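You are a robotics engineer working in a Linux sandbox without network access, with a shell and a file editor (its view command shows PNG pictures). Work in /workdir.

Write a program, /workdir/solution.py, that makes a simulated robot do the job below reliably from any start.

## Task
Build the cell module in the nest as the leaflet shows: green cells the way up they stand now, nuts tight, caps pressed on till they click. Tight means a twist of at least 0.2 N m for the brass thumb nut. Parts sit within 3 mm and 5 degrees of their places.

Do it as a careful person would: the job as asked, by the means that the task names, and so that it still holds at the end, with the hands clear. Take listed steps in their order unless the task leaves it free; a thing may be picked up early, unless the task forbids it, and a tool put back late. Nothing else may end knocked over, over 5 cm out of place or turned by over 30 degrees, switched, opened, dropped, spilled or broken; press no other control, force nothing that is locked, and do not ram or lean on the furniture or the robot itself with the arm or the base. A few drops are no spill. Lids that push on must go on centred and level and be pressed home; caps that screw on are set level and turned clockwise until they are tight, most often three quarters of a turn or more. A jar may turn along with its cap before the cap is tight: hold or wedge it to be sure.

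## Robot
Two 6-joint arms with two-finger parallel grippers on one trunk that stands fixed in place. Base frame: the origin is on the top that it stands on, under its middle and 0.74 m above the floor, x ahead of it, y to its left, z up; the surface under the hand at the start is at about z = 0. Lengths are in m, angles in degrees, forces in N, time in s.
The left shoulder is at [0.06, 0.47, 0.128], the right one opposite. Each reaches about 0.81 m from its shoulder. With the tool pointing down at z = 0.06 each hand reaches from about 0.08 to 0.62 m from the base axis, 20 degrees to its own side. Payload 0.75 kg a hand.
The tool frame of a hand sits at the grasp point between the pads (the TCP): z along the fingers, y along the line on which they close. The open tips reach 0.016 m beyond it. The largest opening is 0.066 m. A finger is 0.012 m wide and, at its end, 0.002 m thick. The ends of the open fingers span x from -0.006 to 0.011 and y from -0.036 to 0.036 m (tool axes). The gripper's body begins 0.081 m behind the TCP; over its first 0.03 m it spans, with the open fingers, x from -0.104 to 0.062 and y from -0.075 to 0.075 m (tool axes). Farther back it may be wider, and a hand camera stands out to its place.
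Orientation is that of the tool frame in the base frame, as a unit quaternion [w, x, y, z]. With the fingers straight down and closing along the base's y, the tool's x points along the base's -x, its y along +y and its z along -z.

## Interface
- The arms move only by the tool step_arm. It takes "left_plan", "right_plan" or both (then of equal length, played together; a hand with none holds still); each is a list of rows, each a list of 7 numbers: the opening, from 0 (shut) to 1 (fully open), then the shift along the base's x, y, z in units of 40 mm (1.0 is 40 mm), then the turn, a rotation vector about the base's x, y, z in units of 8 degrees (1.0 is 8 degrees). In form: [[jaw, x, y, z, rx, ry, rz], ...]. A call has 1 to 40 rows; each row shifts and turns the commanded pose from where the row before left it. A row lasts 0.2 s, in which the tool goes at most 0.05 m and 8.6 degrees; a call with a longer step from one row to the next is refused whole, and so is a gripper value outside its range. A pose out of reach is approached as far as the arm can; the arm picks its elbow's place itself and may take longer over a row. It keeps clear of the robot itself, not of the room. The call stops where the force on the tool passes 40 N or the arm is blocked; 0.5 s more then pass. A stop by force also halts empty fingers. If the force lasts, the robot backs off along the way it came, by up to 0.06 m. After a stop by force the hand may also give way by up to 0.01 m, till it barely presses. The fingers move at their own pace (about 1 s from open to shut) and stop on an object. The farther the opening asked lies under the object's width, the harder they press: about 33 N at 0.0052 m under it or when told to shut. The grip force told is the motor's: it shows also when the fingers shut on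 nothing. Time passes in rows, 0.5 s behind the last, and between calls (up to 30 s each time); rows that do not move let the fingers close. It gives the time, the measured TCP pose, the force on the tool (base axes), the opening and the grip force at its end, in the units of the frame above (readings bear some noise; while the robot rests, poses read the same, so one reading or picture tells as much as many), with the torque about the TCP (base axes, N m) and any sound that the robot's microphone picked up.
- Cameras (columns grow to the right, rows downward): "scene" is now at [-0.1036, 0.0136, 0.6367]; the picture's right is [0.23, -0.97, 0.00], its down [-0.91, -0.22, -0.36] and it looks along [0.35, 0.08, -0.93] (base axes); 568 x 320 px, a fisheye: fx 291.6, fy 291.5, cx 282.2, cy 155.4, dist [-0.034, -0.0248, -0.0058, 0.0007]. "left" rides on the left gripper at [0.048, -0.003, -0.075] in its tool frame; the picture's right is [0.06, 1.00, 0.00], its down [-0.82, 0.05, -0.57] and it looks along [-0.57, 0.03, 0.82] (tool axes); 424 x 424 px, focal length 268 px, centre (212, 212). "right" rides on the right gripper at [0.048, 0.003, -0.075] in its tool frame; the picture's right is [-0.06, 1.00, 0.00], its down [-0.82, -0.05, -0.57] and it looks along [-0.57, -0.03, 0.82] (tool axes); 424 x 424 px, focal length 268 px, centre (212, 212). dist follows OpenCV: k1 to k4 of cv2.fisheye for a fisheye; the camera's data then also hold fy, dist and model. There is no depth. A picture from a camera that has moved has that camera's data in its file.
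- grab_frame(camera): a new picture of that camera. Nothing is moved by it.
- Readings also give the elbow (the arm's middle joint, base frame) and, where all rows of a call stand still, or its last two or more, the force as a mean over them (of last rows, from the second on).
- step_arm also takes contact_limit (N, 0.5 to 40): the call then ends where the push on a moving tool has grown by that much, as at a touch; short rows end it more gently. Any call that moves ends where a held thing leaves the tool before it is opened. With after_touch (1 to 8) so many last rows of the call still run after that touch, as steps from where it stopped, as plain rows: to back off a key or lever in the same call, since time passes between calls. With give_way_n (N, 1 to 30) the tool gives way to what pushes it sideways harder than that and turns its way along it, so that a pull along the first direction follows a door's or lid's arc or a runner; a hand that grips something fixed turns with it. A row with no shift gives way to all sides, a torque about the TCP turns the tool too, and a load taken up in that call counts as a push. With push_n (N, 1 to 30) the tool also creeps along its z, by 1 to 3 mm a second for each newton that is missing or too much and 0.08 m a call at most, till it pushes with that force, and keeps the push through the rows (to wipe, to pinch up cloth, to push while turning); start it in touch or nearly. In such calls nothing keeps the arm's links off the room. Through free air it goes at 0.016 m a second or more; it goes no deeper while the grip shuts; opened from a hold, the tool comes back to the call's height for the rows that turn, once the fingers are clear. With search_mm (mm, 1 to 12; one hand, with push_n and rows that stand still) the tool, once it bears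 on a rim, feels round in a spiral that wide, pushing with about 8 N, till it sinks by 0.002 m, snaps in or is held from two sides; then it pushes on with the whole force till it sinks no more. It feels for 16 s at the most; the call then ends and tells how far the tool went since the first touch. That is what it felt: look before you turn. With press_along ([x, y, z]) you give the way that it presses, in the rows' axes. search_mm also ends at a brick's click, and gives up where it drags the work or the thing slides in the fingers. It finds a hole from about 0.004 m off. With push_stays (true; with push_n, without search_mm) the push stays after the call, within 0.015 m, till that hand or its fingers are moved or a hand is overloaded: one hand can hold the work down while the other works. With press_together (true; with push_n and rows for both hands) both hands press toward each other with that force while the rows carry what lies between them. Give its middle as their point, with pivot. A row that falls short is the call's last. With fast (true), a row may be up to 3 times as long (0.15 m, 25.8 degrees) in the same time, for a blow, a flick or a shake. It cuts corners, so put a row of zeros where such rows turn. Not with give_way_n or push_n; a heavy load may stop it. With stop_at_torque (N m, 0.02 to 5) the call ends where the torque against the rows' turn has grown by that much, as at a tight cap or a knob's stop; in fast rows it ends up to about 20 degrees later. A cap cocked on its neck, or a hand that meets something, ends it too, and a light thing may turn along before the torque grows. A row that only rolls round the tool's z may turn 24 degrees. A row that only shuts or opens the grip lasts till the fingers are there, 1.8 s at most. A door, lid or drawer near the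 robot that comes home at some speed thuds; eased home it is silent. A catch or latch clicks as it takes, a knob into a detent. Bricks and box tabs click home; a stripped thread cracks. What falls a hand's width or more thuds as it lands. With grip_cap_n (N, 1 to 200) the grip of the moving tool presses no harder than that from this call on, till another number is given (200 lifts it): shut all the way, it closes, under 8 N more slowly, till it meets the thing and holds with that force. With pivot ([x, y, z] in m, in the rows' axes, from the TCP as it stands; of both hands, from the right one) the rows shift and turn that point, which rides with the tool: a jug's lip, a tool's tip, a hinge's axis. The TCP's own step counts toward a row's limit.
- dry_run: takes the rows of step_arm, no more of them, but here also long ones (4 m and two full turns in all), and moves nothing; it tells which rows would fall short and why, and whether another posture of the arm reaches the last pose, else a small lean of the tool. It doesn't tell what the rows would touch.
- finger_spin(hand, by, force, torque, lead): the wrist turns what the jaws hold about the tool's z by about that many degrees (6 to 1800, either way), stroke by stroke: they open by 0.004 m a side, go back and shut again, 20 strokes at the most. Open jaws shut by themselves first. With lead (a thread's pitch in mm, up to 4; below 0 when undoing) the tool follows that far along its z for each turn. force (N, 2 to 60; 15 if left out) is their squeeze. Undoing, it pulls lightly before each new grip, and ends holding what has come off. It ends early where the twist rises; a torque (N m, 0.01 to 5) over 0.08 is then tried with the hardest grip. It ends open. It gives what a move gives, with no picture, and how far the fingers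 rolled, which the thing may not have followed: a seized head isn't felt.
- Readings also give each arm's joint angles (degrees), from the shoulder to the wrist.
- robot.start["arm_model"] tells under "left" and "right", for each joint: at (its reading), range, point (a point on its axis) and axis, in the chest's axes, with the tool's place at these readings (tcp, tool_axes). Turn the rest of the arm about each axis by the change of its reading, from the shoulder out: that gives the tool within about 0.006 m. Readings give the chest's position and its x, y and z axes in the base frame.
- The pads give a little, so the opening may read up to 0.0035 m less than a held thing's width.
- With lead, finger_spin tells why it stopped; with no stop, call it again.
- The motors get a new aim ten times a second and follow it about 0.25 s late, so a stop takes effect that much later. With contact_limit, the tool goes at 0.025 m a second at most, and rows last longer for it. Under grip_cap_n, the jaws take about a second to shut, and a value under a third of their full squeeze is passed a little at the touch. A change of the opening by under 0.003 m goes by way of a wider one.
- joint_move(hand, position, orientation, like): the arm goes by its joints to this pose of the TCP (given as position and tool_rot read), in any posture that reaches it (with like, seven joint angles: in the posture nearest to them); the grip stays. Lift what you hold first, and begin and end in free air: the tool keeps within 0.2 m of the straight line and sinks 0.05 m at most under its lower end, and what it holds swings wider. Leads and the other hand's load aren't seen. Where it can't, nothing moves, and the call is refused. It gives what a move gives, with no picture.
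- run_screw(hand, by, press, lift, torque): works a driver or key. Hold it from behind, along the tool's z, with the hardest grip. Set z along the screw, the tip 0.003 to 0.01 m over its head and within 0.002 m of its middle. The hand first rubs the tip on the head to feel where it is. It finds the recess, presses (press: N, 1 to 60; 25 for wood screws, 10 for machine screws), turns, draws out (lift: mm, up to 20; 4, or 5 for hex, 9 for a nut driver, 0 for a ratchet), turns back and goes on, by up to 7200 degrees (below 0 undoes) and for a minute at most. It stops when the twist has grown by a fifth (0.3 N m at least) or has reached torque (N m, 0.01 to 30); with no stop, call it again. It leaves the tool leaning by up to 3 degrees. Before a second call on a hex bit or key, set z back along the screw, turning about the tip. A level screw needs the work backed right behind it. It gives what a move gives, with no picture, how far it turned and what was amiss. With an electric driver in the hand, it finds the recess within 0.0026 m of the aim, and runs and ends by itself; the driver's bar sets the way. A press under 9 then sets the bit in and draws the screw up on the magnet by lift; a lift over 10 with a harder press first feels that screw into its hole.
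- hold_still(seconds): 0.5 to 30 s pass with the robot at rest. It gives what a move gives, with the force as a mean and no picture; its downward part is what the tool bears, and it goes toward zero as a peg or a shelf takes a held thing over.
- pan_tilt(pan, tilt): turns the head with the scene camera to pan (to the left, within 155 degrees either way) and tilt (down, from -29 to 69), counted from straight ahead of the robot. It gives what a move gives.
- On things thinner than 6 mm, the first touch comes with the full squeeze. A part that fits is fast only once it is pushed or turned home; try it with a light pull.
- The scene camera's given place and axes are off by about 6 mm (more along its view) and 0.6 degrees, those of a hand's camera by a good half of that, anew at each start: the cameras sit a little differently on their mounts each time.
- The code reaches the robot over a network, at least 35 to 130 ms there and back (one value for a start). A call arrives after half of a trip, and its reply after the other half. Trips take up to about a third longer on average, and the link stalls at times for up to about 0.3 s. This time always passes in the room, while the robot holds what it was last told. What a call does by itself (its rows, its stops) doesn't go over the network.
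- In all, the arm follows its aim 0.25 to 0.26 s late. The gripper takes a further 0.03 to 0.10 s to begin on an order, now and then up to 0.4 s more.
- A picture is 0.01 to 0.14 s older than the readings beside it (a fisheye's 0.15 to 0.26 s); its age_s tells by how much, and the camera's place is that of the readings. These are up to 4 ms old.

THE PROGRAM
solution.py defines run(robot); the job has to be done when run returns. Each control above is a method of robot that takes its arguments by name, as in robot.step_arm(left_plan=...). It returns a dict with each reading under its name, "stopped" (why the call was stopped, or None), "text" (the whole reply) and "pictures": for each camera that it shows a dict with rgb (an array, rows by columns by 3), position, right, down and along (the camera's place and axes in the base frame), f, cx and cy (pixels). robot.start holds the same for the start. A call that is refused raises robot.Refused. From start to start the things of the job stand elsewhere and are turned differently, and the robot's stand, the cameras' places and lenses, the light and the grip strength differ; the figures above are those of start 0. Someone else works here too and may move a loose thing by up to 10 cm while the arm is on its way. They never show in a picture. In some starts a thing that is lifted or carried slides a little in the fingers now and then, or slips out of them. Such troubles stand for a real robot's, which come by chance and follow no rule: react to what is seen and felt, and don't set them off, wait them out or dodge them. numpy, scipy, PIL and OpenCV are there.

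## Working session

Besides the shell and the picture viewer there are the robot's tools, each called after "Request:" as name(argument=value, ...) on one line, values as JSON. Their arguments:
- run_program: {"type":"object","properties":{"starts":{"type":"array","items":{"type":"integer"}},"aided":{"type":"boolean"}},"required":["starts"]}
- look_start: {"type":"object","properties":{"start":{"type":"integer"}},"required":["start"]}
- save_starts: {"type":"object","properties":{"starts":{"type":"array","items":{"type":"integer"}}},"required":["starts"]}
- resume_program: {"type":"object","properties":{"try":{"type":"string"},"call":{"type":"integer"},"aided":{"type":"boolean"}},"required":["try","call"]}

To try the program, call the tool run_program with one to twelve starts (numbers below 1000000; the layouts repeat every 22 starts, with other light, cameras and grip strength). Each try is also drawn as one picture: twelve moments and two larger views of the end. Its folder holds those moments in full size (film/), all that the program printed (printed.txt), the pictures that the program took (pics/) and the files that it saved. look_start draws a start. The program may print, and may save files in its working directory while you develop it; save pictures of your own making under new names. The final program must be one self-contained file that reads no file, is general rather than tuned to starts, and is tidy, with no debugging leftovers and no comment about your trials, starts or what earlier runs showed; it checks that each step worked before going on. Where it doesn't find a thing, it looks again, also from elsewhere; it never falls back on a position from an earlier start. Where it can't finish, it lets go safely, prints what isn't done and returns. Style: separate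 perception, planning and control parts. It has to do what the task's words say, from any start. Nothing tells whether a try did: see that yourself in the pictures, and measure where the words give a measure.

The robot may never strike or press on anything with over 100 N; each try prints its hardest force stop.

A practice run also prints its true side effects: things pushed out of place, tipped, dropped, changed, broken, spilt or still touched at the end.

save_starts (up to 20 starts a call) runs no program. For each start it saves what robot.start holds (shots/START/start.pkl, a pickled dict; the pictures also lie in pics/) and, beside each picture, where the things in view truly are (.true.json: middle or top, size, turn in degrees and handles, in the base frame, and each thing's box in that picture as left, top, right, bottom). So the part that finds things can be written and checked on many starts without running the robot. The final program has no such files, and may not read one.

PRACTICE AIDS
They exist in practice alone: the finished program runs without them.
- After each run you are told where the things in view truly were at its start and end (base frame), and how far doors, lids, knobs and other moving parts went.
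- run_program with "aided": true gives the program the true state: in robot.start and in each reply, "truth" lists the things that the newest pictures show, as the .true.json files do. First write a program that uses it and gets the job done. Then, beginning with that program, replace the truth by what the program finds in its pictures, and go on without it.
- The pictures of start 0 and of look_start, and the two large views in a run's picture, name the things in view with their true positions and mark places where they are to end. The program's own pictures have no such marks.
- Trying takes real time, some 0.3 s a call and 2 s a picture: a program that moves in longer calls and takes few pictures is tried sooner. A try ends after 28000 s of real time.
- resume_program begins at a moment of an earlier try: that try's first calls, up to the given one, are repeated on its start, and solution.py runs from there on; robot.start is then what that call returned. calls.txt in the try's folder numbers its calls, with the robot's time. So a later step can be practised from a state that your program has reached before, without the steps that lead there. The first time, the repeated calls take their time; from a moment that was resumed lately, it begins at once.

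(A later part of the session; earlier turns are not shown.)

```bash
cd /workdir && ls -la && ls src dev runs tmp && wc -l src/* dev/*.py && cat build.py
```

```text
total 80
drwxr-xr-x  9 agent agent  4096 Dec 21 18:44 .
drwxr-xr-x 22 root  root   4096 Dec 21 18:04 ..
-rw-r--r--  1 agent agent   331 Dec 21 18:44 build.py
drwxr-xr-x  2 agent agent  4096 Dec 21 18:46 dev
drwxr-xr-x  2 agent agent  4096 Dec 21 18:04 pics
drwxr-xr-x 31 agent agent  4096 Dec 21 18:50 runs
drwxr-xr-x 24 agent agent  4096 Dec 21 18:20 shots
-rw-r--r--  1 agent agent 40152 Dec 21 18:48 solution.py
drwxr-xr-x  2 agent agent  4096 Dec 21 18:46 src
drwxr-xr-x  3 agent agent  4096 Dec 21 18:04 start0
drwxr-xr-x  2 agent agent  4096 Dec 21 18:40 tmp
dev:
an1.py
an2.py
an3.py
an4.py
an5.py
an6.py
ba1.py
ba2.py
ba3.py
base.py
dbg.py
e2.py
e3.py
e4.py
edges0.py
kin0.py
meas.py
mt.py
rec.py
rect.py
sol.py
x_survey.py

runs:
002_start1
003_start0
004_start14
004_start5
004_start6
005_start4
005_start9
007_start27
007_start5
008_start0
008_start1
008_start10
008_start11
008_start2
008_start3
008_start4
008_start5
008_start6
008_start7
008_start8
008_start9
009_start12
009_start13
009_start14
009_start15
009_start16
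009_start17
009_start18
009_start19

src:
10_geometry.py
20_shapes.py
25_robot.py
30_views.py
35_finding.py
50_control.py

tmp:
X_004_start14.pkl
X_004_start5.pkl
X_004_start6.pkl
X_005_start4.pkl
X_005_start9.pkl
ba2.pkl
ba3_1.0.pkl
ba3_2.2.pkl
calviews.pkl
init_004_start14.pkl
init_004_start5.pkl
init_004_start6.pkl
m.png
m1.png
m2.png
mont.py
o1
o2
scenes0.png
scenes1.png
showlog.py
views.pkl
   162 src/10_geometry.py
   206 src/20_shapes.py
   106 src/25_robot.py
   195 src/30_views.py
    99 src/35_finding.py
    76 src/50_control.py
    20 dev/an1.py
    43 dev/an2.py
    10 dev/an3.py
    11 dev/an4.py
    19 dev/an5.py
    24 dev/an6.py
    81 dev/ba1.py
   128 dev/ba2.py
    70 dev/ba3.py
    48 dev/base.py
    21 dev/dbg.py
    46 dev/e2.py
    37 dev/e3.py
    36 dev/e4.py
    72 dev/edges0.py
    25 dev/kin0.py
    12 dev/meas.py
    15 dev/mt.py
    21 dev/rec.py
    34 dev/rect.py
   842 dev/sol.py
    17 dev/x_survey.py
  2476 total
import sys,glob
parts=[open(f).read() for f in sorted(glob.glob('/workdir/src/[0-9]*.py'))]
src=''.join(parts).rstrip()+'\n'
open('/workdir/dev/sol.py','w').write(src)
extra=''.join('\n\n'+open('/workdir/dev/'+f).read() for f in sys.argv[1:] if f!='lib')
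if 'lib' not in sys.argv: open('/workdir/solution.py','w').write(src+extra)
```

```bash
cd /workdir && cat src/10_geometry.py src/20_shapes.py
```

```text
"""Builds the cell module in its nest with two arms.

The file has five parts: geometry, the shapes of the things, perception, planning, and control
with the job itself. Lengths are in millimetres and angles in degrees; only the calls to the
robot use metres. A pose is a 4 x 4 matrix.
"""
import itertools
import math

import cv2
import numpy as np
from scipy.spatial import ConvexHull
from scipy.spatial.transform import Rotation

# ======================================================================================
# Geometry
# ======================================================================================

X, Y, Z = np.eye(3)


def length(v):
    return np.sqrt(np.sum(np.square(v), axis=-1))


def unit(v):
    return v / np.maximum(length(v), 1e-9)[..., None]


def dot(a, b):
    return np.sum(a * b, axis=-1)


def angle_between(a, b):
    return np.degrees(np.arccos(np.clip(dot(unit(a), unit(b)), -1, 1)))


def turn(vector):
    """The rotation matrix of a rotation vector."""
    return cv2.Rodrigues(np.radians(np.asarray(vector, float)))[0]


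def turn_vector(matrix):
    return Rotation.from_matrix(matrix).as_rotvec(degrees=True)


def turn_onto(a, b):
    """The smallest rotation that takes direction a to direction b."""
    axis = np.cross(a, b)
    if length(axis) < 1e-6:
        axis = np.cross(a, X if abs(a[0]) < 0.7 else Y)
    return turn(unit(axis) * angle_between(a, b))


def frame(place=(0, 0, 0), axes=None):
    pose = np.eye(4)
    pose[:3, 3] = place
    if axes is not None:
        pose[:3, :3] = axes
    return pose


def level(x, y, z=0.0, yaw=0.0):
    return frame((x, y, z), turn(Z * yaw))


def yaw_of(direction):
    return math.degrees(math.atan2(direction[1], direction[0]))


def inverse(pose):
    return frame(-pose[:3, 3] @ pose[:3, :3], pose[:3, :3].T)


def carry(pose, points):
    return np.asarray(points) @ pose[:3, :3].T + pose[:3, 3]


def shifted(pose, shift):
    return frame(pose[:3, 3] + shift, pose[:3, :3])


def nudged(pose, step):
    """The pose shifted by step[:3] and turned about its own origin by step[3:]."""
    return frame(pose[:3, 3] + step[:3], turn(step[3:]) @ pose[:3, :3])


def step_between(start, end):
    """The step that nudges start onto end."""
    return np.concatenate([end[:3, 3] - start[:3, 3], turn_vector(end[:3, :3] @ start[:3, :3].T)])


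class Solid:
    """A convex piece of a thing."""

    FACES = 14

    def __init__(self, corners):
        self.corners = np.array(corners, float)
        planes = np.unique(ConvexHull(self.corners).equations.round(4) + 0.0, axis=0)
        self.planes = planes[np.arange(self.FACES) % len(planes)]
        self.centre = self.corners.mean(0)
        self.radius = length(self.corners - self.centre).max()


def block(xs, ys, zs):
    return Solid(list(itertools.product(xs, ys, zs)))


def slab(long, wide, zs):
    return block((-long / 2, long / 2), (-wide / 2, wide / 2), zs)


def spokes(count):
    angles = (np.arange(count) + 0.5) * 2 * np.pi / count
    return np.stack([np.cos(angles), np.sin(angles), np.zeros(count)], axis=1)


def drum(radius, zs, x=0.0):
    return Solid(np.vstack([radius * spokes(12) + (x, 0, z) for z in zs]))


class Obstacles:
    """The solids of several things in the base frame, for sight lines and clearances."""

    def __init__(self, things):
        planes, centres, radii = [np.zeros((0, Solid.FACES, 4))], [np.zeros((0, 3))], [[]]
        for thing in things:
            planes.append(thing.shape.planes @ inverse(thing.pose))
            centres.append(carry(thing.pose, thing.shape.centres))
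            radii.append(thing.shape.radii)
        self.planes, self.centres, self.radii = map(np.concatenate, (planes, centres, radii))

    def hide(self, eye, points):
        """Tells for each point whether a solid lies between it and the eye."""
        rays = unit(points - eye)
        towards = self.centres - eye
        along = rays @ towards.T
        near = dot(towards, towards) - along ** 2 < self.radii ** 2
        ray, solid = np.nonzero(near & (along - self.radii < length(points - eye)[:, None]))
        planes = self.planes[solid]
        start = planes[..., :3] @ eye + planes[..., 3] + 0.5
        end = np.einsum("nkj,nj->nk", planes[..., :3], (points - rays)[ray]) + planes[..., 3] + 0.5
        crossing = start / np.where(start == end, 1e-9, start - end)
        enter = np.where(start > 0, np.where(end > 0, 2, crossing), 0).max(1, initial=0)
        leave = np.where(end > 0, np.where(start > 0, -1, crossing), 1).min(1, initial=1)
        hidden = np.zeros(len(points), bool)
        hidden[ray[enter < leave]] = True
        return hidden

    def gaps(self, points, limit=25.0):
        """The distance of each point from the nearest solid, up to the limit."""
        squares = (dot(points, points)[:, None] - 2 * points @ self.centres.T
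                   + dot(self.centres, self.centres))
        point, solid = np.nonzero(squares < (self.radii + limit) ** 2)
        planes = self.planes[solid]
        outside = np.einsum("nkj,nj->nk", planes[..., :3], points[point]) + planes[..., 3]
        gaps = np.full(len(points), limit)
        np.minimum.at(gaps, point, outside.max(1, initial=-np.inf))
        return gaps


# ======================================================================================
# The shapes of the things
# ======================================================================================

# An edge is sought where a mix of red, green and blue falls; "either" takes a rise as well.
HUES = {"light": (1 / 3, 1 / 3, 1 / 3), "dark": (-1 / 3, -1 / 3, -1 / 3),
        "either": (1 / 3, 1 / 3, 1 / 3), "green": (-0.5, 1, -0.5), "blue": (-1, 0, 1),
        "brass": (0.5, 0.5, -1), "copper": (1, 0, -1), "red": (1, -0.5, -0.5)}
HUE_NAMES = list(HUES)
HUE_MIXES = np.array(list(HUES.values()), np.float32)

# The columns of a table of edge samples. A sample is seen while its front face is turned
# towards the camera and its back face away; OUT points to the side where its hue falls.
POINT, ALONG, OUT, FRONT, BACK = (slice(3 * k, 3 * k + 3) for k in range(5))
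HUE = 15


def samples(points, along, out, front, back, hue):
    columns = np.broadcast_arrays(points, along, out, front, back)
    return np.column_stack([*columns, np.full(len(points), HUE_NAMES.index(hue))])


def points_along(a, b, spacing):
    count = max(2, round(length(b - a) / spacing))
    return a + (np.arange(count)[:, None] + 0.5) / count * (b - a)


def outline(points, along, one, other, hue):
    """The edge between two faces, seen while it is on the thing's outline."""
    return np.vstack([samples(points, along, one + other, one, other, hue),
                      samples(points, along, one + other, other, one, hue)])


def slab_outline(long, wide, zs, hue, spacing=6.0):
    half = np.array([long, wide, zs[1] - zs[0]]) / 2
    tables = []
    for along, one, other in ((X, Y, Z), (Y, Z, X), (Z, X, Y)):
        if along @ half > spacing:
            for a, b in itertools.product((-1, 1), repeat=2):
                middle = (a * one + b * other) * half + Z * np.mean(zs)
                points = points_along(middle - along * half, middle + along * half, spacing)
                tables.append(outline(points, along, a * one, b * other, hue))
    return np.vstack(tables)


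def top_border(long, wide, z, hue, out=1, wall=0, spacing=6.0):
    """A rectangle on a top face. With a wall that faces outwards (1) or inwards (-1) below
    it, only the sides whose wall is turned away are used."""
    half = np.array([long, wide, 0]) / 2
    tables = []
    for along, side in ((X, Y), (X, -Y), (Y, X), (Y, -X)):
        middle = side * half + Z * z
        points = points_along(middle - along * half, middle + along * half, spacing)
        tables.append(samples(points, along, out * side, Z, wall * side if wall else -Z, hue))
    return np.vstack(tables)


def ring(centre, radius, hue, out=1, wall=0, face=Z, count=16):
    """A circle on a flat face, with the same options as top_border."""
    radial = spokes(count)
    return samples(centre + radius * radial, np.cross(Z, radial), out * radial, face,
                   wall * radial if wall else -face, hue)


def rim(centre, radius, face, hue, count=20):
    """The rim at the end of a cylinder, seen where it is on the outline."""
    radial = spokes(count)
    return outline(centre + radius * radial, np.cross(Z, radial), face, radial, hue)


class Shape:
    """Solids, edges, and rods (x, radius, bottom, top, hue) whose sides show as lines."""

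    def __init__(self, solids, edges=(), rods=()):
        self.solids, self.rods = solids, rods
        self.fixed_edges = np.vstack([np.zeros((0, HUE + 1)), *edges])
        self.planes = np.array([solid.planes for solid in solids])
        self.centres = np.array([solid.centre for solid in solids])
        self.radii = np.array([solid.radius for solid in solids])
        self.corners = np.vstack([solid.corners for solid in solids])
        self.centre = self.centres[0]

    def edges(self, eye):
        """The edge samples that face an eye, all in the shape's own frame."""
        table = self.fixed_edges
        sight = unit(eye - table[:, POINT])
        facing = (dot(sight, table[:, FRONT]) > 0.08) & (dot(sight, table[:, BACK]) < 0)
        tables = [table[facing]]
        for x, radius, bottom, top, hue in self.rods:
            towards = (eye - X * x) * (1, 1, 0)
            share = radius / max(length(towards), 1e-6)
            if share < 0.8 and length(towards) > 0.12 * length(eye):
                for side in (-1, 1):
                    normal = turn(Z * side * math.degrees(math.acos(share))) @ unit(towards)
                    foot = X * x + radius * normal
                    points = points_along(foot + Z * bottom, foot + Z * top, 3.0)
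                    tables.append(samples(points, Z, normal, Z, Z, hue))
        return np.vstack(tables)


class Thing:
    """A shape at a pose. Its origin is the middle of its underside."""

    def __init__(self, name, shape, pose):
        self.name, self.shape, self.pose = name, shape, pose

    @property
    def centre(self):
        return carry(self.pose, self.shape.centre)

    @property
    def corners(self):
        return carry(self.pose, self.shape.corners)

    @property
    def tilt(self):
        return angle_between(self.pose[:3, 2], Z)

    def at(self, pose):
        return Thing(self.name, self.shape, pose)


NEST_FLOOR, NEST_TOP = 12.0, 22.0
CARRIER_LONG, CARRIER_WIDE, CARRIER_TOP, POCKET_FLOOR = 190.0, 58.0, 30.0, 4.0
STUD_X, STUD_SHOULDER, STUD_TOP = 84.0, 59.0, 85.0
PLATE_TOP, PIN_X, PIN_TOP = 10.0, 12.0, 17.0
CELL_RADIUS, CELL_TOP = 9.2, 65.0
BAR_LONG, BAR_WIDE, BAR_TOP = 92.0, 22.0, 3.0
BAR_STUD_X, BAR_PIN_X, POST_X, POST_RADIUS, POST_FOOT, POST_TOP = 35.0, -37.0, -13.0, 5.0, 7.0, 21.0
NUT_RADIUS, NUT_TOP = 13.0, 13.0
CAP_RADIUS, CAP_TOP = 8.8, 18.5
POCKETS = [((k - 2.5) * 22.0 + row * 5.5, row * 12.5) for row in (1, -1) for k in range(6)]


def nest_shape():
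    walls = [block((-106, 106), (side * 30, side * 40), (NEST_FLOOR, NEST_TOP)) for side in (-1, 1)]
    ends = [block((side * 96, side * 106), (-40, 40), (NEST_FLOOR, NEST_TOP)) for side in (-1, 1)]
    return Shape([slab(250, 105, (0, NEST_FLOOR)), *walls, *ends],
                 [top_border(212.4, 80.2, NEST_TOP, "light", wall=1),
                  top_border(192.2, 60.5, NEST_TOP, "light", out=-1, wall=-1),
                  top_border(250.5, 105.1, 11.5, "either", wall=1)])


def rest_shape():
    ribs = [block((x - 4, x + 4), (-40, 40), (6, 14)) for x in (-73, -1)]
    return Shape([slab(250, 90, (0, 6)), *ribs], [slab_outline(250.9, 90.7, (0, 5.8), "blue")])


def carrier_shape():
    posts = [drum(6.4, (CARRIER_TOP, STUD_SHOULDER), x) for x in (-STUD_X, STUD_X)]
    studs = [drum(3.0, (STUD_SHOULDER, STUD_TOP), x) for x in (-STUD_X, STUD_X)]
    return Shape([slab(CARRIER_LONG, CARRIER_WIDE, (0, CARRIER_TOP)), *posts, *studs],
                 [slab_outline(CARRIER_LONG, CARRIER_WIDE, (0, CARRIER_TOP), "dark")])


def plate_shape():
    pins = [drum(2.0, (PLATE_TOP, PIN_TOP), x) for x in (-PIN_X, PIN_X)]
    return Shape([slab(CARRIER_LONG, CARRIER_WIDE, (0, PLATE_TOP)), *pins],
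                 [slab_outline(CARRIER_LONG, CARRIER_WIDE, (0, PLATE_TOP), "dark", 4.0)])


def cell_shape():
    return Shape([drum(CELL_RADIUS, (0, CELL_TOP))],
                 [rim(0 * Z, CELL_RADIUS, -Z, "green"), rim(CELL_TOP * Z, CELL_RADIUS, Z, "green"),
                  ring(CELL_TOP * Z, 6.7, "green", out=-1)],
                 [(0, CELL_RADIUS, 3, CELL_TOP - 3, "green")])


def bar_shape(hue):
    solids = [slab(BAR_LONG, BAR_WIDE, (0, BAR_TOP)), drum(8.0, (BAR_TOP, POST_FOOT), POST_X),
              drum(POST_RADIUS, (POST_FOOT, POST_TOP), POST_X)]
    inside = "light" if hue == "either" else hue
    holes = [ring(np.array([x, 0, BAR_TOP]), radius, inside, out=-1, count=12)
             for x, radius in ((BAR_STUD_X, 3.3), (BAR_PIN_X, 2.4))]
    if hue == "either":
        border = top_border(BAR_LONG, BAR_WIDE, BAR_TOP, hue, spacing=3.0)
    else:
        border = slab_outline(BAR_LONG, BAR_WIDE, (0, BAR_TOP), hue, 3.0)
    return Shape(solids, [border, *holes])


def nut_shape():
    ends = ((0 * Z, -Z), (NUT_TOP * Z, Z))
    return Shape([drum(NUT_RADIUS, (0, NUT_TOP))],
                 [rim(end, NUT_RADIUS, face, "brass", 28) for end, face in ends]
                 + [ring(end, 3.2, "dark", face=face, count=12) for end, face in ends],
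                 [(0, NUT_RADIUS, 1, NUT_TOP - 1, "brass")])


def cap_shape(hue):
    return Shape([drum(CAP_RADIUS, (0, CAP_TOP))],
                 [rim(0 * Z, CAP_RADIUS, -Z, hue), rim((CAP_TOP - 1.2) * Z, CAP_RADIUS, Z, hue)],
                 [(0, CAP_RADIUS, 1, CAP_TOP - 3, hue)])


SHAPES = {"nest": nest_shape(), "rest": rest_shape(), "carrier": carrier_shape(),
          "rack": Shape([slab(170, 130, (0, 30))], [top_border(166, 126, 30, "dark", wall=1)]),
          "plate": plate_shape(), "cell": cell_shape(), "nut": nut_shape(),
          "copper bar": bar_shape("copper"), "aluminium bar": bar_shape("either"),
          "red cap": cap_shape("red"), "black cap": cap_shape("dark")}


def make(name, pose):
    return Thing(name, SHAPES[name], pose)
```

```bash
cd /workdir && cat src/25_robot.py src/30_views.py
```

```text
# ======================================================================================
# The robot's geometry
# ======================================================================================

HANDS = ("left", "right")
FULL_OPENING = 66.0
UPPER_ARM, FOREARM, WRIST_TO_TOOL = np.array([59.5, 0, 300.0]), 300.0, 200.0
JOINT_LOW = np.array([-175, -104, 2, -175, -105, -175.0])
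JOINT_HIGH = np.array([175, 70, 178, 175, 126, 175.0])


def tool_axes(heading, pitch=0.0, roll=0.0):
    """Fingers down, leaning by pitch towards the heading; the camera is on the rear side."""
    return turn(Z * heading) @ turn(-Y * pitch) @ turn(X * roll) @ np.diag([-1.0, 1, -1])


class ArmModel:
    """An arm's kinematics, with the errors that the calibration finds."""

    # Joint offsets (6), the camera's shift and turn on its mount (6), the shoulder's (5).
    ERROR_SPREAD = np.array([1.5, 1, 1, 3, 3, 3, 3, 3, 3, 0.35, 0.35, 0.35, 3, 3, 2, 0.4, 0.4])

    def __init__(self, hand):
        self.hand = hand
        self.side = 1 if hand == "left" else -1
        self.shoulder = np.array([60.0, 470.0 * self.side, 128.0])
        self.mount = np.eye(4)
        self.errors = np.zeros(len(self.ERROR_SPREAD))

    def links(self, joints):
        """The nominal places of elbow and wrist, and the nominal tool pose."""
        upper = turn(-self.side * Z * joints[0]) @ turn(Y * joints[1])
        fore = upper @ turn(Y * joints[2])
        axes = (fore @ turn(-self.side * Z * joints[3]) @ turn(Y * joints[4])
                @ turn(-self.side * Z * joints[5]))
        elbow = self.shoulder + upper @ UPPER_ARM
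        wrist = elbow + fore[:, 2] * FOREARM
        return elbow, wrist, frame(wrist + axes[:, 2] * WRIST_TO_TOOL, axes)

    def nominal(self, joints):
        return self.links(joints)[2]

    def jacobian(self, joints):
        """The tool's shift and turn for one degree of each joint."""
        pose = self.nominal(joints)
        changes = np.array([self.nominal(joints + change) - pose for change in 1e-4 * np.eye(6)]) / 1e-4
        spins = changes[:, :3, :3] @ pose[:3, :3].T
        return np.vstack([changes[:, :3, 3].T, np.degrees(spins[:, [2, 0, 1], [1, 2, 0]]).T])

    def stand(self, errors):
        return nudged(frame(self.shoulder), np.append(errors[12:], 0)) @ frame(-self.shoulder)

    def tool(self, joints, errors=None):
        """Where the tool truly is at these joint readings."""
        errors = self.errors if errors is None else errors
        return self.stand(errors) @ self.nominal(joints + errors[:6])

    def camera_in_tool(self, errors=None):
        return nudged(self.mount, (self.errors if errors is None else errors)[6:12])

    def camera(self, joints, errors=None):
        return self.tool(joints, errors) @ self.camera_in_tool(errors)

    def nominal_joints(self, poses):
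        """Joint angles for a stack of nominal tool poses; NaN where they are out of reach."""
        axes = poses[..., :3, :3]
        wrist = poses[..., :3, 3] - WRIST_TO_TOOL * axes[..., 2] - self.shoulder
        upper, crook = length(UPPER_ARM), math.atan2(UPPER_ARM[0], UPPER_ARM[2])
        cosine = (dot(wrist, wrist) - upper ** 2 - FOREARM ** 2) / (2 * upper * FOREARM)
        bend = np.arccos(np.where(np.abs(cosine) < 1, cosine, np.nan))
        swing = np.arctan2(wrist[..., 1], wrist[..., 0])
        lean = (np.arctan2(length(wrist[..., :2]), wrist[..., 2])
                - np.arctan2(FOREARM * np.sin(bend), upper + FOREARM * np.cos(bend)))
        outward = np.stack([np.cos(swing), np.sin(swing), 0 * swing], axis=-1)
        sine, cosine = np.sin(lean + bend)[..., None], np.cos(lean + bend)[..., None]
        fore = np.stack([cosine * outward - sine * Z, np.cross(Z, outward),
                         sine * outward + cosine * Z], axis=-2)
        rest = fore @ axes
        return np.degrees(np.stack([
            -self.side * swing, lean - crook, bend + crook,
            -self.side * np.arctan2(rest[..., 1, 2], rest[..., 0, 2]),
            np.arccos(np.clip(rest[..., 2, 2], -1, 1)),
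            -self.side * np.arctan2(rest[..., 2, 1], -rest[..., 2, 0])], axis=-1))

    def joints(self, poses):
        """The joint readings at which the tool is truly at these poses."""
        return self.nominal_joints(inverse(self.stand(self.errors)) @ poses) - self.errors[:6]

    def reaches(self, poses):
        """Whether the poses can be held with the arm clearly bent and off its joint limits."""
        joints = self.joints(poses)
        within = (joints > JOINT_LOW + 4) & (joints < JOINT_HIGH - 4)
        return within.all(-1) & (joints[..., 2] > 28) & (joints[..., 4] > 15)


def finger(side, opening):
    inner = side * opening / 2
    return Solid([(x, inner + side * thick, z)
                  for xs, thickness, z in (((-2.5, 8), 2, 16), ((-30, 30), 26, -74))
                  for x in xs for thick in (0, thickness)])


def fingers_shape(opening):
    return Shape([finger(side, opening) for side in (-1, 1)])


# ======================================================================================
# Perception: pictures, and fitting the edges of known shapes to them
# ======================================================================================

# By how many pixels an edge of each hue is seen too far out.
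EDGE_BIAS = np.array([{"dark": -0.5, "green": -0.6, "blue": -0.9}.get(name, 0.0) for name in HUE_NAMES])
EDGE_NOISE = 0.7
VIEW_SPREAD = np.array([0.4, 0.4, 0.4, 0.1, 0.1, 0.1])

# The places on the bench at which things are sought.
GRID = 2.0
BENCH = np.stack(np.meshgrid(np.arange(-20, 620, GRID), np.arange(-560, 560, GRID), [0.0],
                             indexing="ij"), axis=-1)[:, :, 0]


def camera_pose(picture):
    axes = Rotation.from_matrix(np.array([picture[k] for k in ("right", "down", "along")]).T)
    return frame(1000 * np.array(picture["position"]), axes.as_matrix())


class View:
    """A picture, scaled so that the bench is (1, 1, 1), and the pose of its camera."""

    def __init__(self, picture, model=None, joints=None, opening=FULL_OPENING):
        self.image = cv2.GaussianBlur(picture["rgb"].astype(np.float32), (0, 0), 0.7)
        self.size = np.array(self.image.shape[1::-1])
        self.focal = np.array([picture["f"], picture.get("fy", picture["f"])])
        self.middle = np.array([picture["cx"], picture["cy"]]) - 0.5
        self.fisheye = picture.get("dist")
        self.model, self.joints, self.opening = model, joints, opening
        self.unsettled = camera_pose(picture)
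        self.slack = np.zeros(6)
        self.others = []
        self.update()
        self.image /= self.bench_colour()

    def bench_colour(self):
        pixels = self.project(BENCH[::3, ::3].reshape(-1, 3))
        columns, rows = pixels[self.shows(pixels)].round().astype(int).T
        colours = self.image[rows, columns]
        grey = (colours.min(1) > 0.65 * colours.max(1)) & (colours.mean(1) > 60)
        return np.median(colours[grey], axis=0) if grey.sum() > 20 else np.float32(140)

    def update(self):
        """Takes over a new calibration or a new slack, the error of this one view."""
        self.clear = np.ones(self.image.shape[:2], bool)
        if self.model is not None:
            self.unsettled = self.model.camera(self.joints)
        self.pose = nudged(self.unsettled, self.slack)
        self.eye = self.pose[:3, 3]
        if self.model is not None:
            self.tool = self.pose @ inverse(self.model.camera_in_tool())
            fingers = Thing("fingers", fingers_shape(self.opening), self.tool)
            self.clear = ~self.silhouette([fingers], 6)

    def project(self, points):
        """Pixels of points in the base frame; those behind the camera fall far outside."""
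        local = (points - self.eye) @ self.pose[:3, :3]
        flat = local[..., :2] / np.maximum(local[..., 2:], 1e-3)
        if self.fisheye is not None:
            radius = np.maximum(length(flat), 1e-9)
            angle = np.arctan(radius)
            bent = angle * np.polyval([*self.fisheye[::-1], 1], angle ** 2)
            flat = flat * np.where(angle < 1.1, bent / radius, 1e3)[..., None]
        return np.clip(flat * self.focal + self.middle, -1e4, 1e4)

    def shows(self, pixels, border=4):
        """Whether the pixels lie in the picture and beside the hand's own fingers."""
        inside = ((pixels > border) & (pixels < self.size - 1 - border)).all(-1)
        columns, rows = np.moveaxis(np.where(inside[..., None], pixels, 0).round().astype(int), -1, 0)
        return inside & self.clear[rows, columns]

    def silhouette(self, things, grow=0):
        mask = np.zeros(self.image.shape[:2], np.uint8)
        for thing in things:
            for solid in thing.shape.solids:
                corners = carry(thing.pose, solid.corners)
                depth = (corners - self.eye) @ self.pose[:3, 2]
                ahead, behind = depth > 10, depth <= 10
                share = (depth[ahead, None] - 10) / (depth[ahead, None] - depth[behind])
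                cut = corners[ahead, None] + share[..., None] * (corners[behind] - corners[ahead, None])
                if ahead.any():
                    pixels = self.project(np.vstack([corners[ahead], cut.reshape(-1, 3)]))
                    hull = cv2.convexHull(np.round(8 * pixels).astype(np.int32))
                    cv2.fillConvexPoly(mask, hull, 1, shift=3)
        return cv2.dilate(mask, np.ones((2 * grow + 1,) * 2, np.uint8)) > 0

    def edges_of(self, things, obstacles):
        """The edge samples in sight: table in the base frame, owner, pixels and normals."""
        tables = []
        for number, thing in enumerate(things):
            table = thing.shape.edges(carry(inverse(thing.pose), self.eye))
            moved = table[:, :9].reshape(-1, 3, 3) @ thing.pose[:3, :3].T
            moved[:, 0] += thing.pose[:3, 3]
            tables.append(np.column_stack([moved.reshape(-1, 9), table[:, 9:], np.full(len(table), number)]))
        table = np.vstack(tables)
        table = table[self.shows(self.project(table[:, POINT]))]
        table = table[~obstacles.hide(self.eye, table[:, POINT])]
        across = np.cross(table[:, ALONG], table[:, POINT] - self.eye)
        across *= np.where(dot(across, table[:, OUT]) < 0, -1, 1)[:, None]
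        normals = unit((across @ self.pose[:3, :3])[:, :2])
        return table, table[:, -1].astype(int), self.project(table[:, POINT]), normals

    def find_edges(self, pixels, normals, hues, reach):
        """How far along its normal each edge truly lies, and how strong it is."""
        if not len(pixels):
            return np.zeros(0), np.zeros(0)
        steps = np.arange(-reach - 1, reach + 1.01, 0.5)
        line = pixels[:, None] + steps[:, None] * normals[:, None]
        sideways = normals[:, None, ::-1] * (-1, 1)
        colours = sum(cv2.remap(self.image, (line + k * sideways).astype(np.float32), None,
                                cv2.INTER_CUBIC, borderMode=cv2.BORDER_REPLICATE) for k in (-1, 0, 1))
        profile = np.einsum("nsc,nc->ns", colours, HUE_MIXES[hues]) / 3
        fall = profile[:, :-2] - profile[:, 2:]
        fall = np.where((hues == HUE_NAMES.index("either"))[:, None], np.abs(fall), fall)
        before, here, after, steps = fall[:, :-2], fall[:, 1:-1], fall[:, 2:], steps[2:-2]
        peaks = np.where((here >= before) & (here > after), np.maximum(here, 0), 0)
        best = np.arange(len(pixels)), (peaks * np.exp(-0.8 * (steps / reach) ** 2)).argmax(1)
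        curve = np.minimum(before[best] - 2 * here[best] + after[best], -1e-6)
        fine = np.clip(0.25 * (before[best] - after[best]) / curve, -0.25, 0.25)
        return steps[best[1]] + fine - EDGE_BIAS[hues], peaks[best]


class Guess:
    """What is known of a thing's pose before a fit: a spread along and about three axes."""

    def __init__(self, thing, spread, axes=None):
        self.thing, self.pose = thing, thing.pose
        axes = np.kron(np.eye(2), np.eye(3) if axes is None else axes)
        self.weight = axes @ np.diag(np.asarray(spread, float) ** -2) @ axes.T


def lying_flat(thing, spread=10.0, yaw=10.0):
    return Guess(thing, (spread, spread, 0.02, 0.01, 0.01, yaw))


def fit(views, guesses, fixed, scene, reaches, models=(), view_spread=VIEW_SPREAD):
    """Moves the guessed things, the views and the given arm models until the edges meet.

    Edges of the fixed things hold the views in place, and the scene hides what lies behind
    it. Returns for each guessed thing the share of its edge samples that were met, and how
    many were in sight."""
    things = [guess.thing for guess in guesses] + list(fixed)
    count = len(ArmModel.ERROR_SPREAD)
    view_at, model_at = 6 * len(things), 6 * (len(things) + len(views))
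    size = model_at + count * len(models)
    for reach in reaches:
        normal, gradient = np.zeros((size, size)), np.zeros(size)
        priors = [(6 * k, guess.weight, step_between(guess.pose, guess.thing.pose))
                  for k, guess in enumerate(guesses)]
        priors += [(6 * k, 1e9 * np.eye(6), np.zeros(6)) for k in range(len(guesses), len(things))]
        priors += [(view_at + 6 * k, np.diag(view_spread ** -2), view.slack) for k, view in enumerate(views)]
        priors += [(model_at + count * k, np.diag(model.ERROR_SPREAD ** -2), model.errors)
                   for k, model in enumerate(models)]
        for start, weight, value in priors:
            span = slice(start, start + len(value))
            normal[span, span] += weight
            gradient[span] += weight @ value
        met, seen = np.zeros(len(things)), np.zeros(len(things))
        origins = np.array([thing.pose[:3, 3] for thing in things])
        for number, view in enumerate(views):
            obstacles = Obstacles({*scene, *things, *view.others})
            table, owners, pixels, normals = view.edges_of(things, obstacles)
            misses, strengths = view.find_edges(pixels, normals, table[:, HUE].astype(int), reach)
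            weights = (np.clip(strengths / 0.06 - 0.2, 0, 1) / EDGE_NOISE ** 2
                       / (1 + (misses / (0.3 * reach)) ** 2) ** 2)
            np.add.at(met, owners, (strengths > 0.02) & (np.abs(misses) < 1.0))
            np.add.at(seen, owners, 1)
            points = table[:, POINT]
            slopes = np.stack([dot(view.project(points + 0.01 * axis) - pixels, normals) / 0.01
                               for axis in (X, Y, Z)], axis=1)
            of_view = -np.hstack([slopes, np.radians(np.cross(points - view.eye, slopes))])
            of_thing = np.hstack([slopes, np.radians(np.cross(points - origins[owners], slopes))])
            rows = np.zeros((len(points), size))
            rows[np.arange(len(points))[:, None], 6 * owners[:, None] + np.arange(6)] = of_thing
            rows[:, view_at + 6 * number:][:, :6] = of_view
            if view.model in models:
                effects = [step_between(view.unsettled, view.model.camera(view.joints, view.model.errors + change))
                           for change in 0.01 * np.eye(count)]
                rows[:, model_at + count * models.index(view.model):][:, :count] = of_view @ np.transpose(effects) / 0.01
            used = np.flatnonzero(rows.any(0))
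            rows = rows[:, used]
            normal[np.ix_(used, used)] += rows.T @ (rows * weights[:, None])
            gradient[used] -= rows.T @ (weights * misses)
        step = -np.linalg.solve(normal, gradient)
        for k, guess in enumerate(guesses):
            guess.thing.pose = nudged(guess.thing.pose, step[6 * k:][:6])
        for k, model in enumerate(models):
            model.errors = model.errors + step[model_at + count * k:][:count]
        for k, view in enumerate(views):
            view.slack = view.slack + step[view_at + 6 * k:][:6]
            view.update()
    return [(met[k] / max(seen[k], 1), int(seen[k])) for k in range(len(guesses))]
```

```bash
cd /workdir && cat src/35_finding.py src/50_control.py dev/rec.py dev/x_survey.py dev/dbg.py
```

```text
# ======================================================================================
# Perception: finding the things on the bench
# ======================================================================================


def ramp(value, low, high):
    return np.clip((value - low) / (high - low), 0, 1)


def likeness(colours, tint):
    """How much colours look like a tint, from 0 to 1."""
    red, green, blue = np.moveaxis(colours, -1, 0) + 0.03
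    if tint == "dark":
        return ramp(np.maximum(np.maximum(red, green), blue), 0.55, 0.4)
    if tint == "blue":
        return ramp(blue / red, 1.3, 1.6) * ramp(blue, 0.2, 0.3)
    if tint == "cream":
        return ramp(red / blue, 1.04, 1.12) * ramp(red / blue, 1.5, 1.35) * ramp(green, 0.8, 1.0)
    if tint == "green":
        return ramp(green / blue, 1.25, 1.5) * ramp(green / red, 1.0, 1.1) * ramp(green, 0.2, 0.3)
    warm = ramp(red / blue, 1.35, 1.7) * ramp(red, 0.2, 0.3)
    yellowness = (green - blue) / np.maximum(red - blue, 1e-3)
    if tint == "brass":
        return warm * ramp(yellowness, 0.5, 0.6) * ramp(yellowness, 1.05, 0.95)
    if tint == "copper":
        return warm * ramp(yellowness, 0.14, 0.22) * ramp(yellowness, 0.6, 0.5)
    return warm * ramp(yellowness, 0.2, 0.12)


def overhead(views, layers, z, masks=None):
    """Lays one layer of each view onto the bench at height z: the mean, and the views' weight."""
    total, weight = 0.0, 0.0
    points = BENCH + Z * z
    for number, (view, layer) in enumerate(zip(views, layers)):
        pixels = view.project(points).astype(np.float32)
        usable = view.clear if masks is None else masks[number]
        share = cv2.remap(usable.astype(np.float32), pixels, None, cv2.INTER_LINEAR)
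        share *= ramp((view.eye[2] - z) / length(points - view.eye), 0.35, 0.6)
        total = total + share * cv2.remap(layer.astype(np.float32), pixels, None, cv2.INTER_LINEAR)
        weight = weight + share
    return (total / np.maximum(weight, 0.5)).astype(np.float32), weight


def oblong(long, wide, yaw, reach):
    """A mask of a rectangle on the bench's grid."""
    steps = GRID * np.arange(-math.ceil(reach / GRID), math.ceil(reach / GRID) + 1)
    local = np.stack(np.meshgrid(steps, steps, indexing="ij"), axis=-1) @ turn(Z * yaw)[:2, :2]
    return np.prod(ramp(np.array([long, wide]) / 2 - np.abs(local), -GRID / 2, GRID / 2), axis=-1)


def oblong_scores(chart, long, wide, yaws, band=10.0, border=None):
    """How much the chart is higher in a rectangle (or its border) than around it."""
    reach, scores = math.hypot(long, wide) / 2 + 1.5 * band, []
    for yaw in yaws:
        inside = oblong(long, wide, yaw, reach)
        around = oblong(long + 2 * band, wide + 2 * band, yaw, reach) - inside
        if border:
            hollow = oblong(long - 2 * border, wide - 2 * border, yaw, reach)
            inside, around = inside - hollow, around + hollow
        kernel = (inside / inside.sum() - around / around.sum()).astype(np.float32)
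        scores.append(cv2.filter2D(chart, -1, kernel, borderType=cv2.BORDER_CONSTANT))
    return np.array(scores)


def best_oblong(chart, long, wide, yaws, **options):
    scores = oblong_scores(chart, long, wide, yaws, **options)
    turned, row, column = np.unravel_index(scores.argmax(), scores.shape)
    return scores.max(), level(*BENCH[row, column, :2], 0, yaws[turned])


def find_fixtures(views):
    """The nest, the blue rest and the rack; a fixture that does not show is left out."""
    across = np.arange(-120, -59, 2.0)
    fixtures = {}
    for name, tint, z, size, border in (("nest", "cream", NEST_TOP, (212, 80), 10),
                                        ("rest", "blue", 6, (250, 90), None),
                                        ("rack", "dark", 30, (168, 132), None)):
        chart, _ = overhead(views, [likeness(view.image, tint) for view in views], z)
        score, pose = best_oblong(chart, *size, across, border=border)
        if score > 0.35:
            fixtures[name] = make(name, pose)
    return fixtures


def align(view, things):
    """Turns a view whose pose is some degrees off until the things' outlines match."""
    table, _, _, normals = view.edges_of(things, Obstacles(things))
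    rays = (table[:, POINT] - view.eye) @ view.pose[:3, :3]
    turns = np.array(list(itertools.product(np.arange(-9, 9.1), np.arange(-9, 9.1), np.arange(-8, 8.1, 2))))
    turned = rays @ Rotation.from_rotvec(turns, degrees=True).as_matrix()
    pixels = turned[..., :2] / turned[..., 2:] * view.focal + view.middle
    inner, outer = (cv2.remap(view.image, (pixels + side * normals).astype(np.float32), None,
                              cv2.INTER_LINEAR) for side in (-3.5, 3.5))
    fall = dot(inner - outer, HUE_MIXES[table[:, HUE].astype(int)])
    scores = (np.clip(fall, -0.1, 0.3) * view.shows(pixels)).sum(1)
    view.slack = step_between(view.unsettled, view.pose @ frame(axes=turn(turns[scores.argmax()])))
    view.update()


# ======================================================================================
# Control: the arms
# ======================================================================================

ROW_SHIFT, ROW_TURN = 40.0, 8.0


class Arm:
    """One arm. Its poses are true tool poses; `aim` is the nominal pose last commanded."""

    def __init__(self, rig, hand):
        self.rig, self.hand, self.model = rig, hand, ArmModel(hand)
        self.read(rig.robot.start)
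        self.aim = self.model.nominal(self.joints)
        self.model.mount = inverse(self.aim) @ camera_pose(rig.robot.start["pictures"][hand])
        self.jaw = 1.0

    def read(self, reply):
        """Takes the readings; the joint angles are sharpened with the finer tool position."""
        joints = np.delete(reply[self.hand + "_joint angles"], 2)
        axes = Rotation.from_quat(np.roll(reply[self.hand + "_tool_rot"], -1)).as_matrix()
        tool = frame(1000 * np.array(reply[self.hand + "_position"]), axes)
        weights = np.array([10, 10, 10, 30, 30, 30.0])
        rows = np.vstack([self.model.jacobian(joints) * weights[:, None], 35 * np.eye(6)])
        misses = np.append(step_between(self.model.nominal(joints), tool) * weights, np.zeros(6))
        self.joints = joints + np.linalg.lstsq(rows, misses, rcond=None)[0]
        self.opening = 1000 * reply[self.hand + "_width"]
        self.force = np.array(reply[self.hand + "_wrist_force"])

    @property
    def pose(self):
        return self.model.tool(self.joints)

    def swing(self, joints):
        """Goes by the joints to these readings."""
        target = self.model.nominal(joints)
        quaternion = np.roll(Rotation.from_matrix(target[:3, :3]).as_quat(), 1)
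        reply = self.rig.call("joint_move", hand=self.hand, position=(target[:3, 3] / 1000).tolist(),
                              orientation=quaternion.tolist(), like=np.insert(joints, 2, 0).tolist())
        self.aim = target
        return reply

    def run(self, aims, **options):
        """One row for each nominal pose."""
        rows = []
        for aim in aims:
            step = step_between(self.aim, aim)
            rows.append([self.jaw, *(step[:3] / ROW_SHIFT).tolist(), *(step[3:] / ROW_TURN).tolist()])
            self.aim = aim
        return self.rig.call("step_arm", **{self.hand + "_plan": rows}, **options)

    def wait(self, rows=2, **options):
        return self.run([self.aim] * rows, **options)

    def look(self):
        picture = self.rig.robot.grab_frame(camera=self.hand)["pictures"][self.hand]
        return View(picture, self.model, self.joints, self.opening)


class Rig:
    """The robot: both arms and the head."""

    def __init__(self, robot):
        self.robot = robot
        self.arms = {hand: Arm(self, hand) for hand in HANDS}

    def call(self, control, **arguments):
        reply = getattr(self.robot, control)(**arguments)
        for arm in self.arms.values():
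            arm.read(reply)
        return reply

    def look(self):
        return View(self.robot.grab_frame(camera="scene")["pictures"]["scene"])


import pickle, time, os, traceback
np.set_printoptions(precision=2, suppress=True, linewidth=200)
def _strip(r):
    r = dict(r)
    if 'pictures' in r:
        r['pictures'] = {c: {**{k: v for k, v in p.items() if k != 'rgb'}, 'png': cv2.imencode('.png', p['rgb'])[1].tobytes()} for c, p in r['pictures'].items()}
    return r
class Recorder:
    def __init__(s, robot):
        s._r = robot; s.start = robot.start; s.Refused = robot.Refused; s._f = open('rec.pkl', 'wb'); s.n = 0; s.last = robot.start; s.truth = robot.start.get('truth')
        s._put(('start', {}, _strip(robot.start)))
    def _put(s, x): pickle.dump(x, s._f); s._f.flush()
    def __getattr__(s, name):
        def f(**kw):
            try: r = getattr(s._r, name)(**kw)
            except s.Refused as e: s._put((name, kw, str(e))); raise
            s.n += 1; s._put((name, kw, _strip(r)))
            if 'clock' in r: s.last = r
            if r.get('truth'): s.truth = r['truth']
            return r
        return f
SURVEY=[(220,120,270,0,-30,0),(240,200,190,-35,5,25),(340,160,160,-70,25,-20),(260,130,200,-95,10,20),(140,200,220,-90,-30,0),(220,360,270,-120,-30,0),(380,280,270,-170,-30,0),(380,40,270,-170,-30,0),(460,200,270,90,-30,0),(380,440,270,150,-30,0)]
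def park(arm):
    arm.swing(arm.model.joints(frame((260,arm.model.side*470,260),tool_axes(0))))
def run(robot):
    robot=Recorder(robot); rig=Rig(robot)
    for arm in rig.arms.values(): park(arm)
    rig.call('pan_tilt',pan=0,tilt=62); rig.call('hold_still',seconds=0.5)
    sv=rig.look()
    for arm in rig.arms.values():
        s=arm.model.side
        for x,y,z,h,p,r in SURVEY:
            T=frame((x,s*y,z),tool_axes(s*h,p,s*r))
            r=arm.swing(arm.model.joints(T))
            if r['stopped']: print(r['stopped'])
            arm.wait(1); arm.look()
        park(arm)
    print(robot.last['clock'],time.process_time(),os.cpu_count())
import sys; sys.path.insert(0,'/workdir/dev')
from sol import *
import pickle,time
np.set_printoptions(precision=2,suppress=True,linewidth=200)
def bgr(v,g=0.8): return (np.clip(v.image[...,::-1]*0.62,0,1)**g*255).astype(np.uint8)
def overlay(v,things,scene=(),S=2,g=0.8,rot=True,mask=True,reach=2.5):
    im=cv2.resize(bgr(v,g),None,fx=S,fy=S,interpolation=cv2.INTER_CUBIC)
    if mask:
        c,_=cv2.findContours(cv2.resize((~v.clear).astype(np.uint8),None,fx=S,fy=S,interpolation=cv2.INTER_NEAREST),cv2.RETR_LIST,cv2.CHAIN_APPROX_SIMPLE); cv2.drawContours(im,c,-1,(255,255,0),1)
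    if things:
        t,o,px,n=v.edges_of(things,Obstacles({*things,*scene,*v.others})); m,s=v.find_edges(px,n,t[:,HUE].astype(int),reach)
        for p,a,b in zip(px,m,s): cv2.circle(im,tuple(np.round((p+.5)*S-.5).astype(int).tolist()),1,(255,0,255) if abs(a)<1 and b>.02 else (0,0,255),-1)
    return im[::-1,::-1].copy() if rot and v.model else im
def sheet(ims,cols,out='/workdir/tmp/m.png',labels=None):
    H=max(i.shape[0] for i in ims); W=max(i.shape[1] for i in ims)
    ims=[cv2.cvtColor(i,cv2.COLOR_GRAY2BGR) if i.ndim==2 else i for i in ims]
    ims=[cv2.copyMakeBorder(i,0,H-i.shape[0],0,W-i.shape[1],0) for i in ims]
    if labels is not None:
        for i,l in zip(ims,labels): cv2.putText(i,str(l),(4,14),0,0.5,(0,255,255),1)
    while len(ims)%cols: ims.append(np.zeros_like(ims[0]))
    cv2.imwrite(out,np.vstack([np.hstack(ims[i:i+cols]) for i in range(0,len(ims),cols)]))
```

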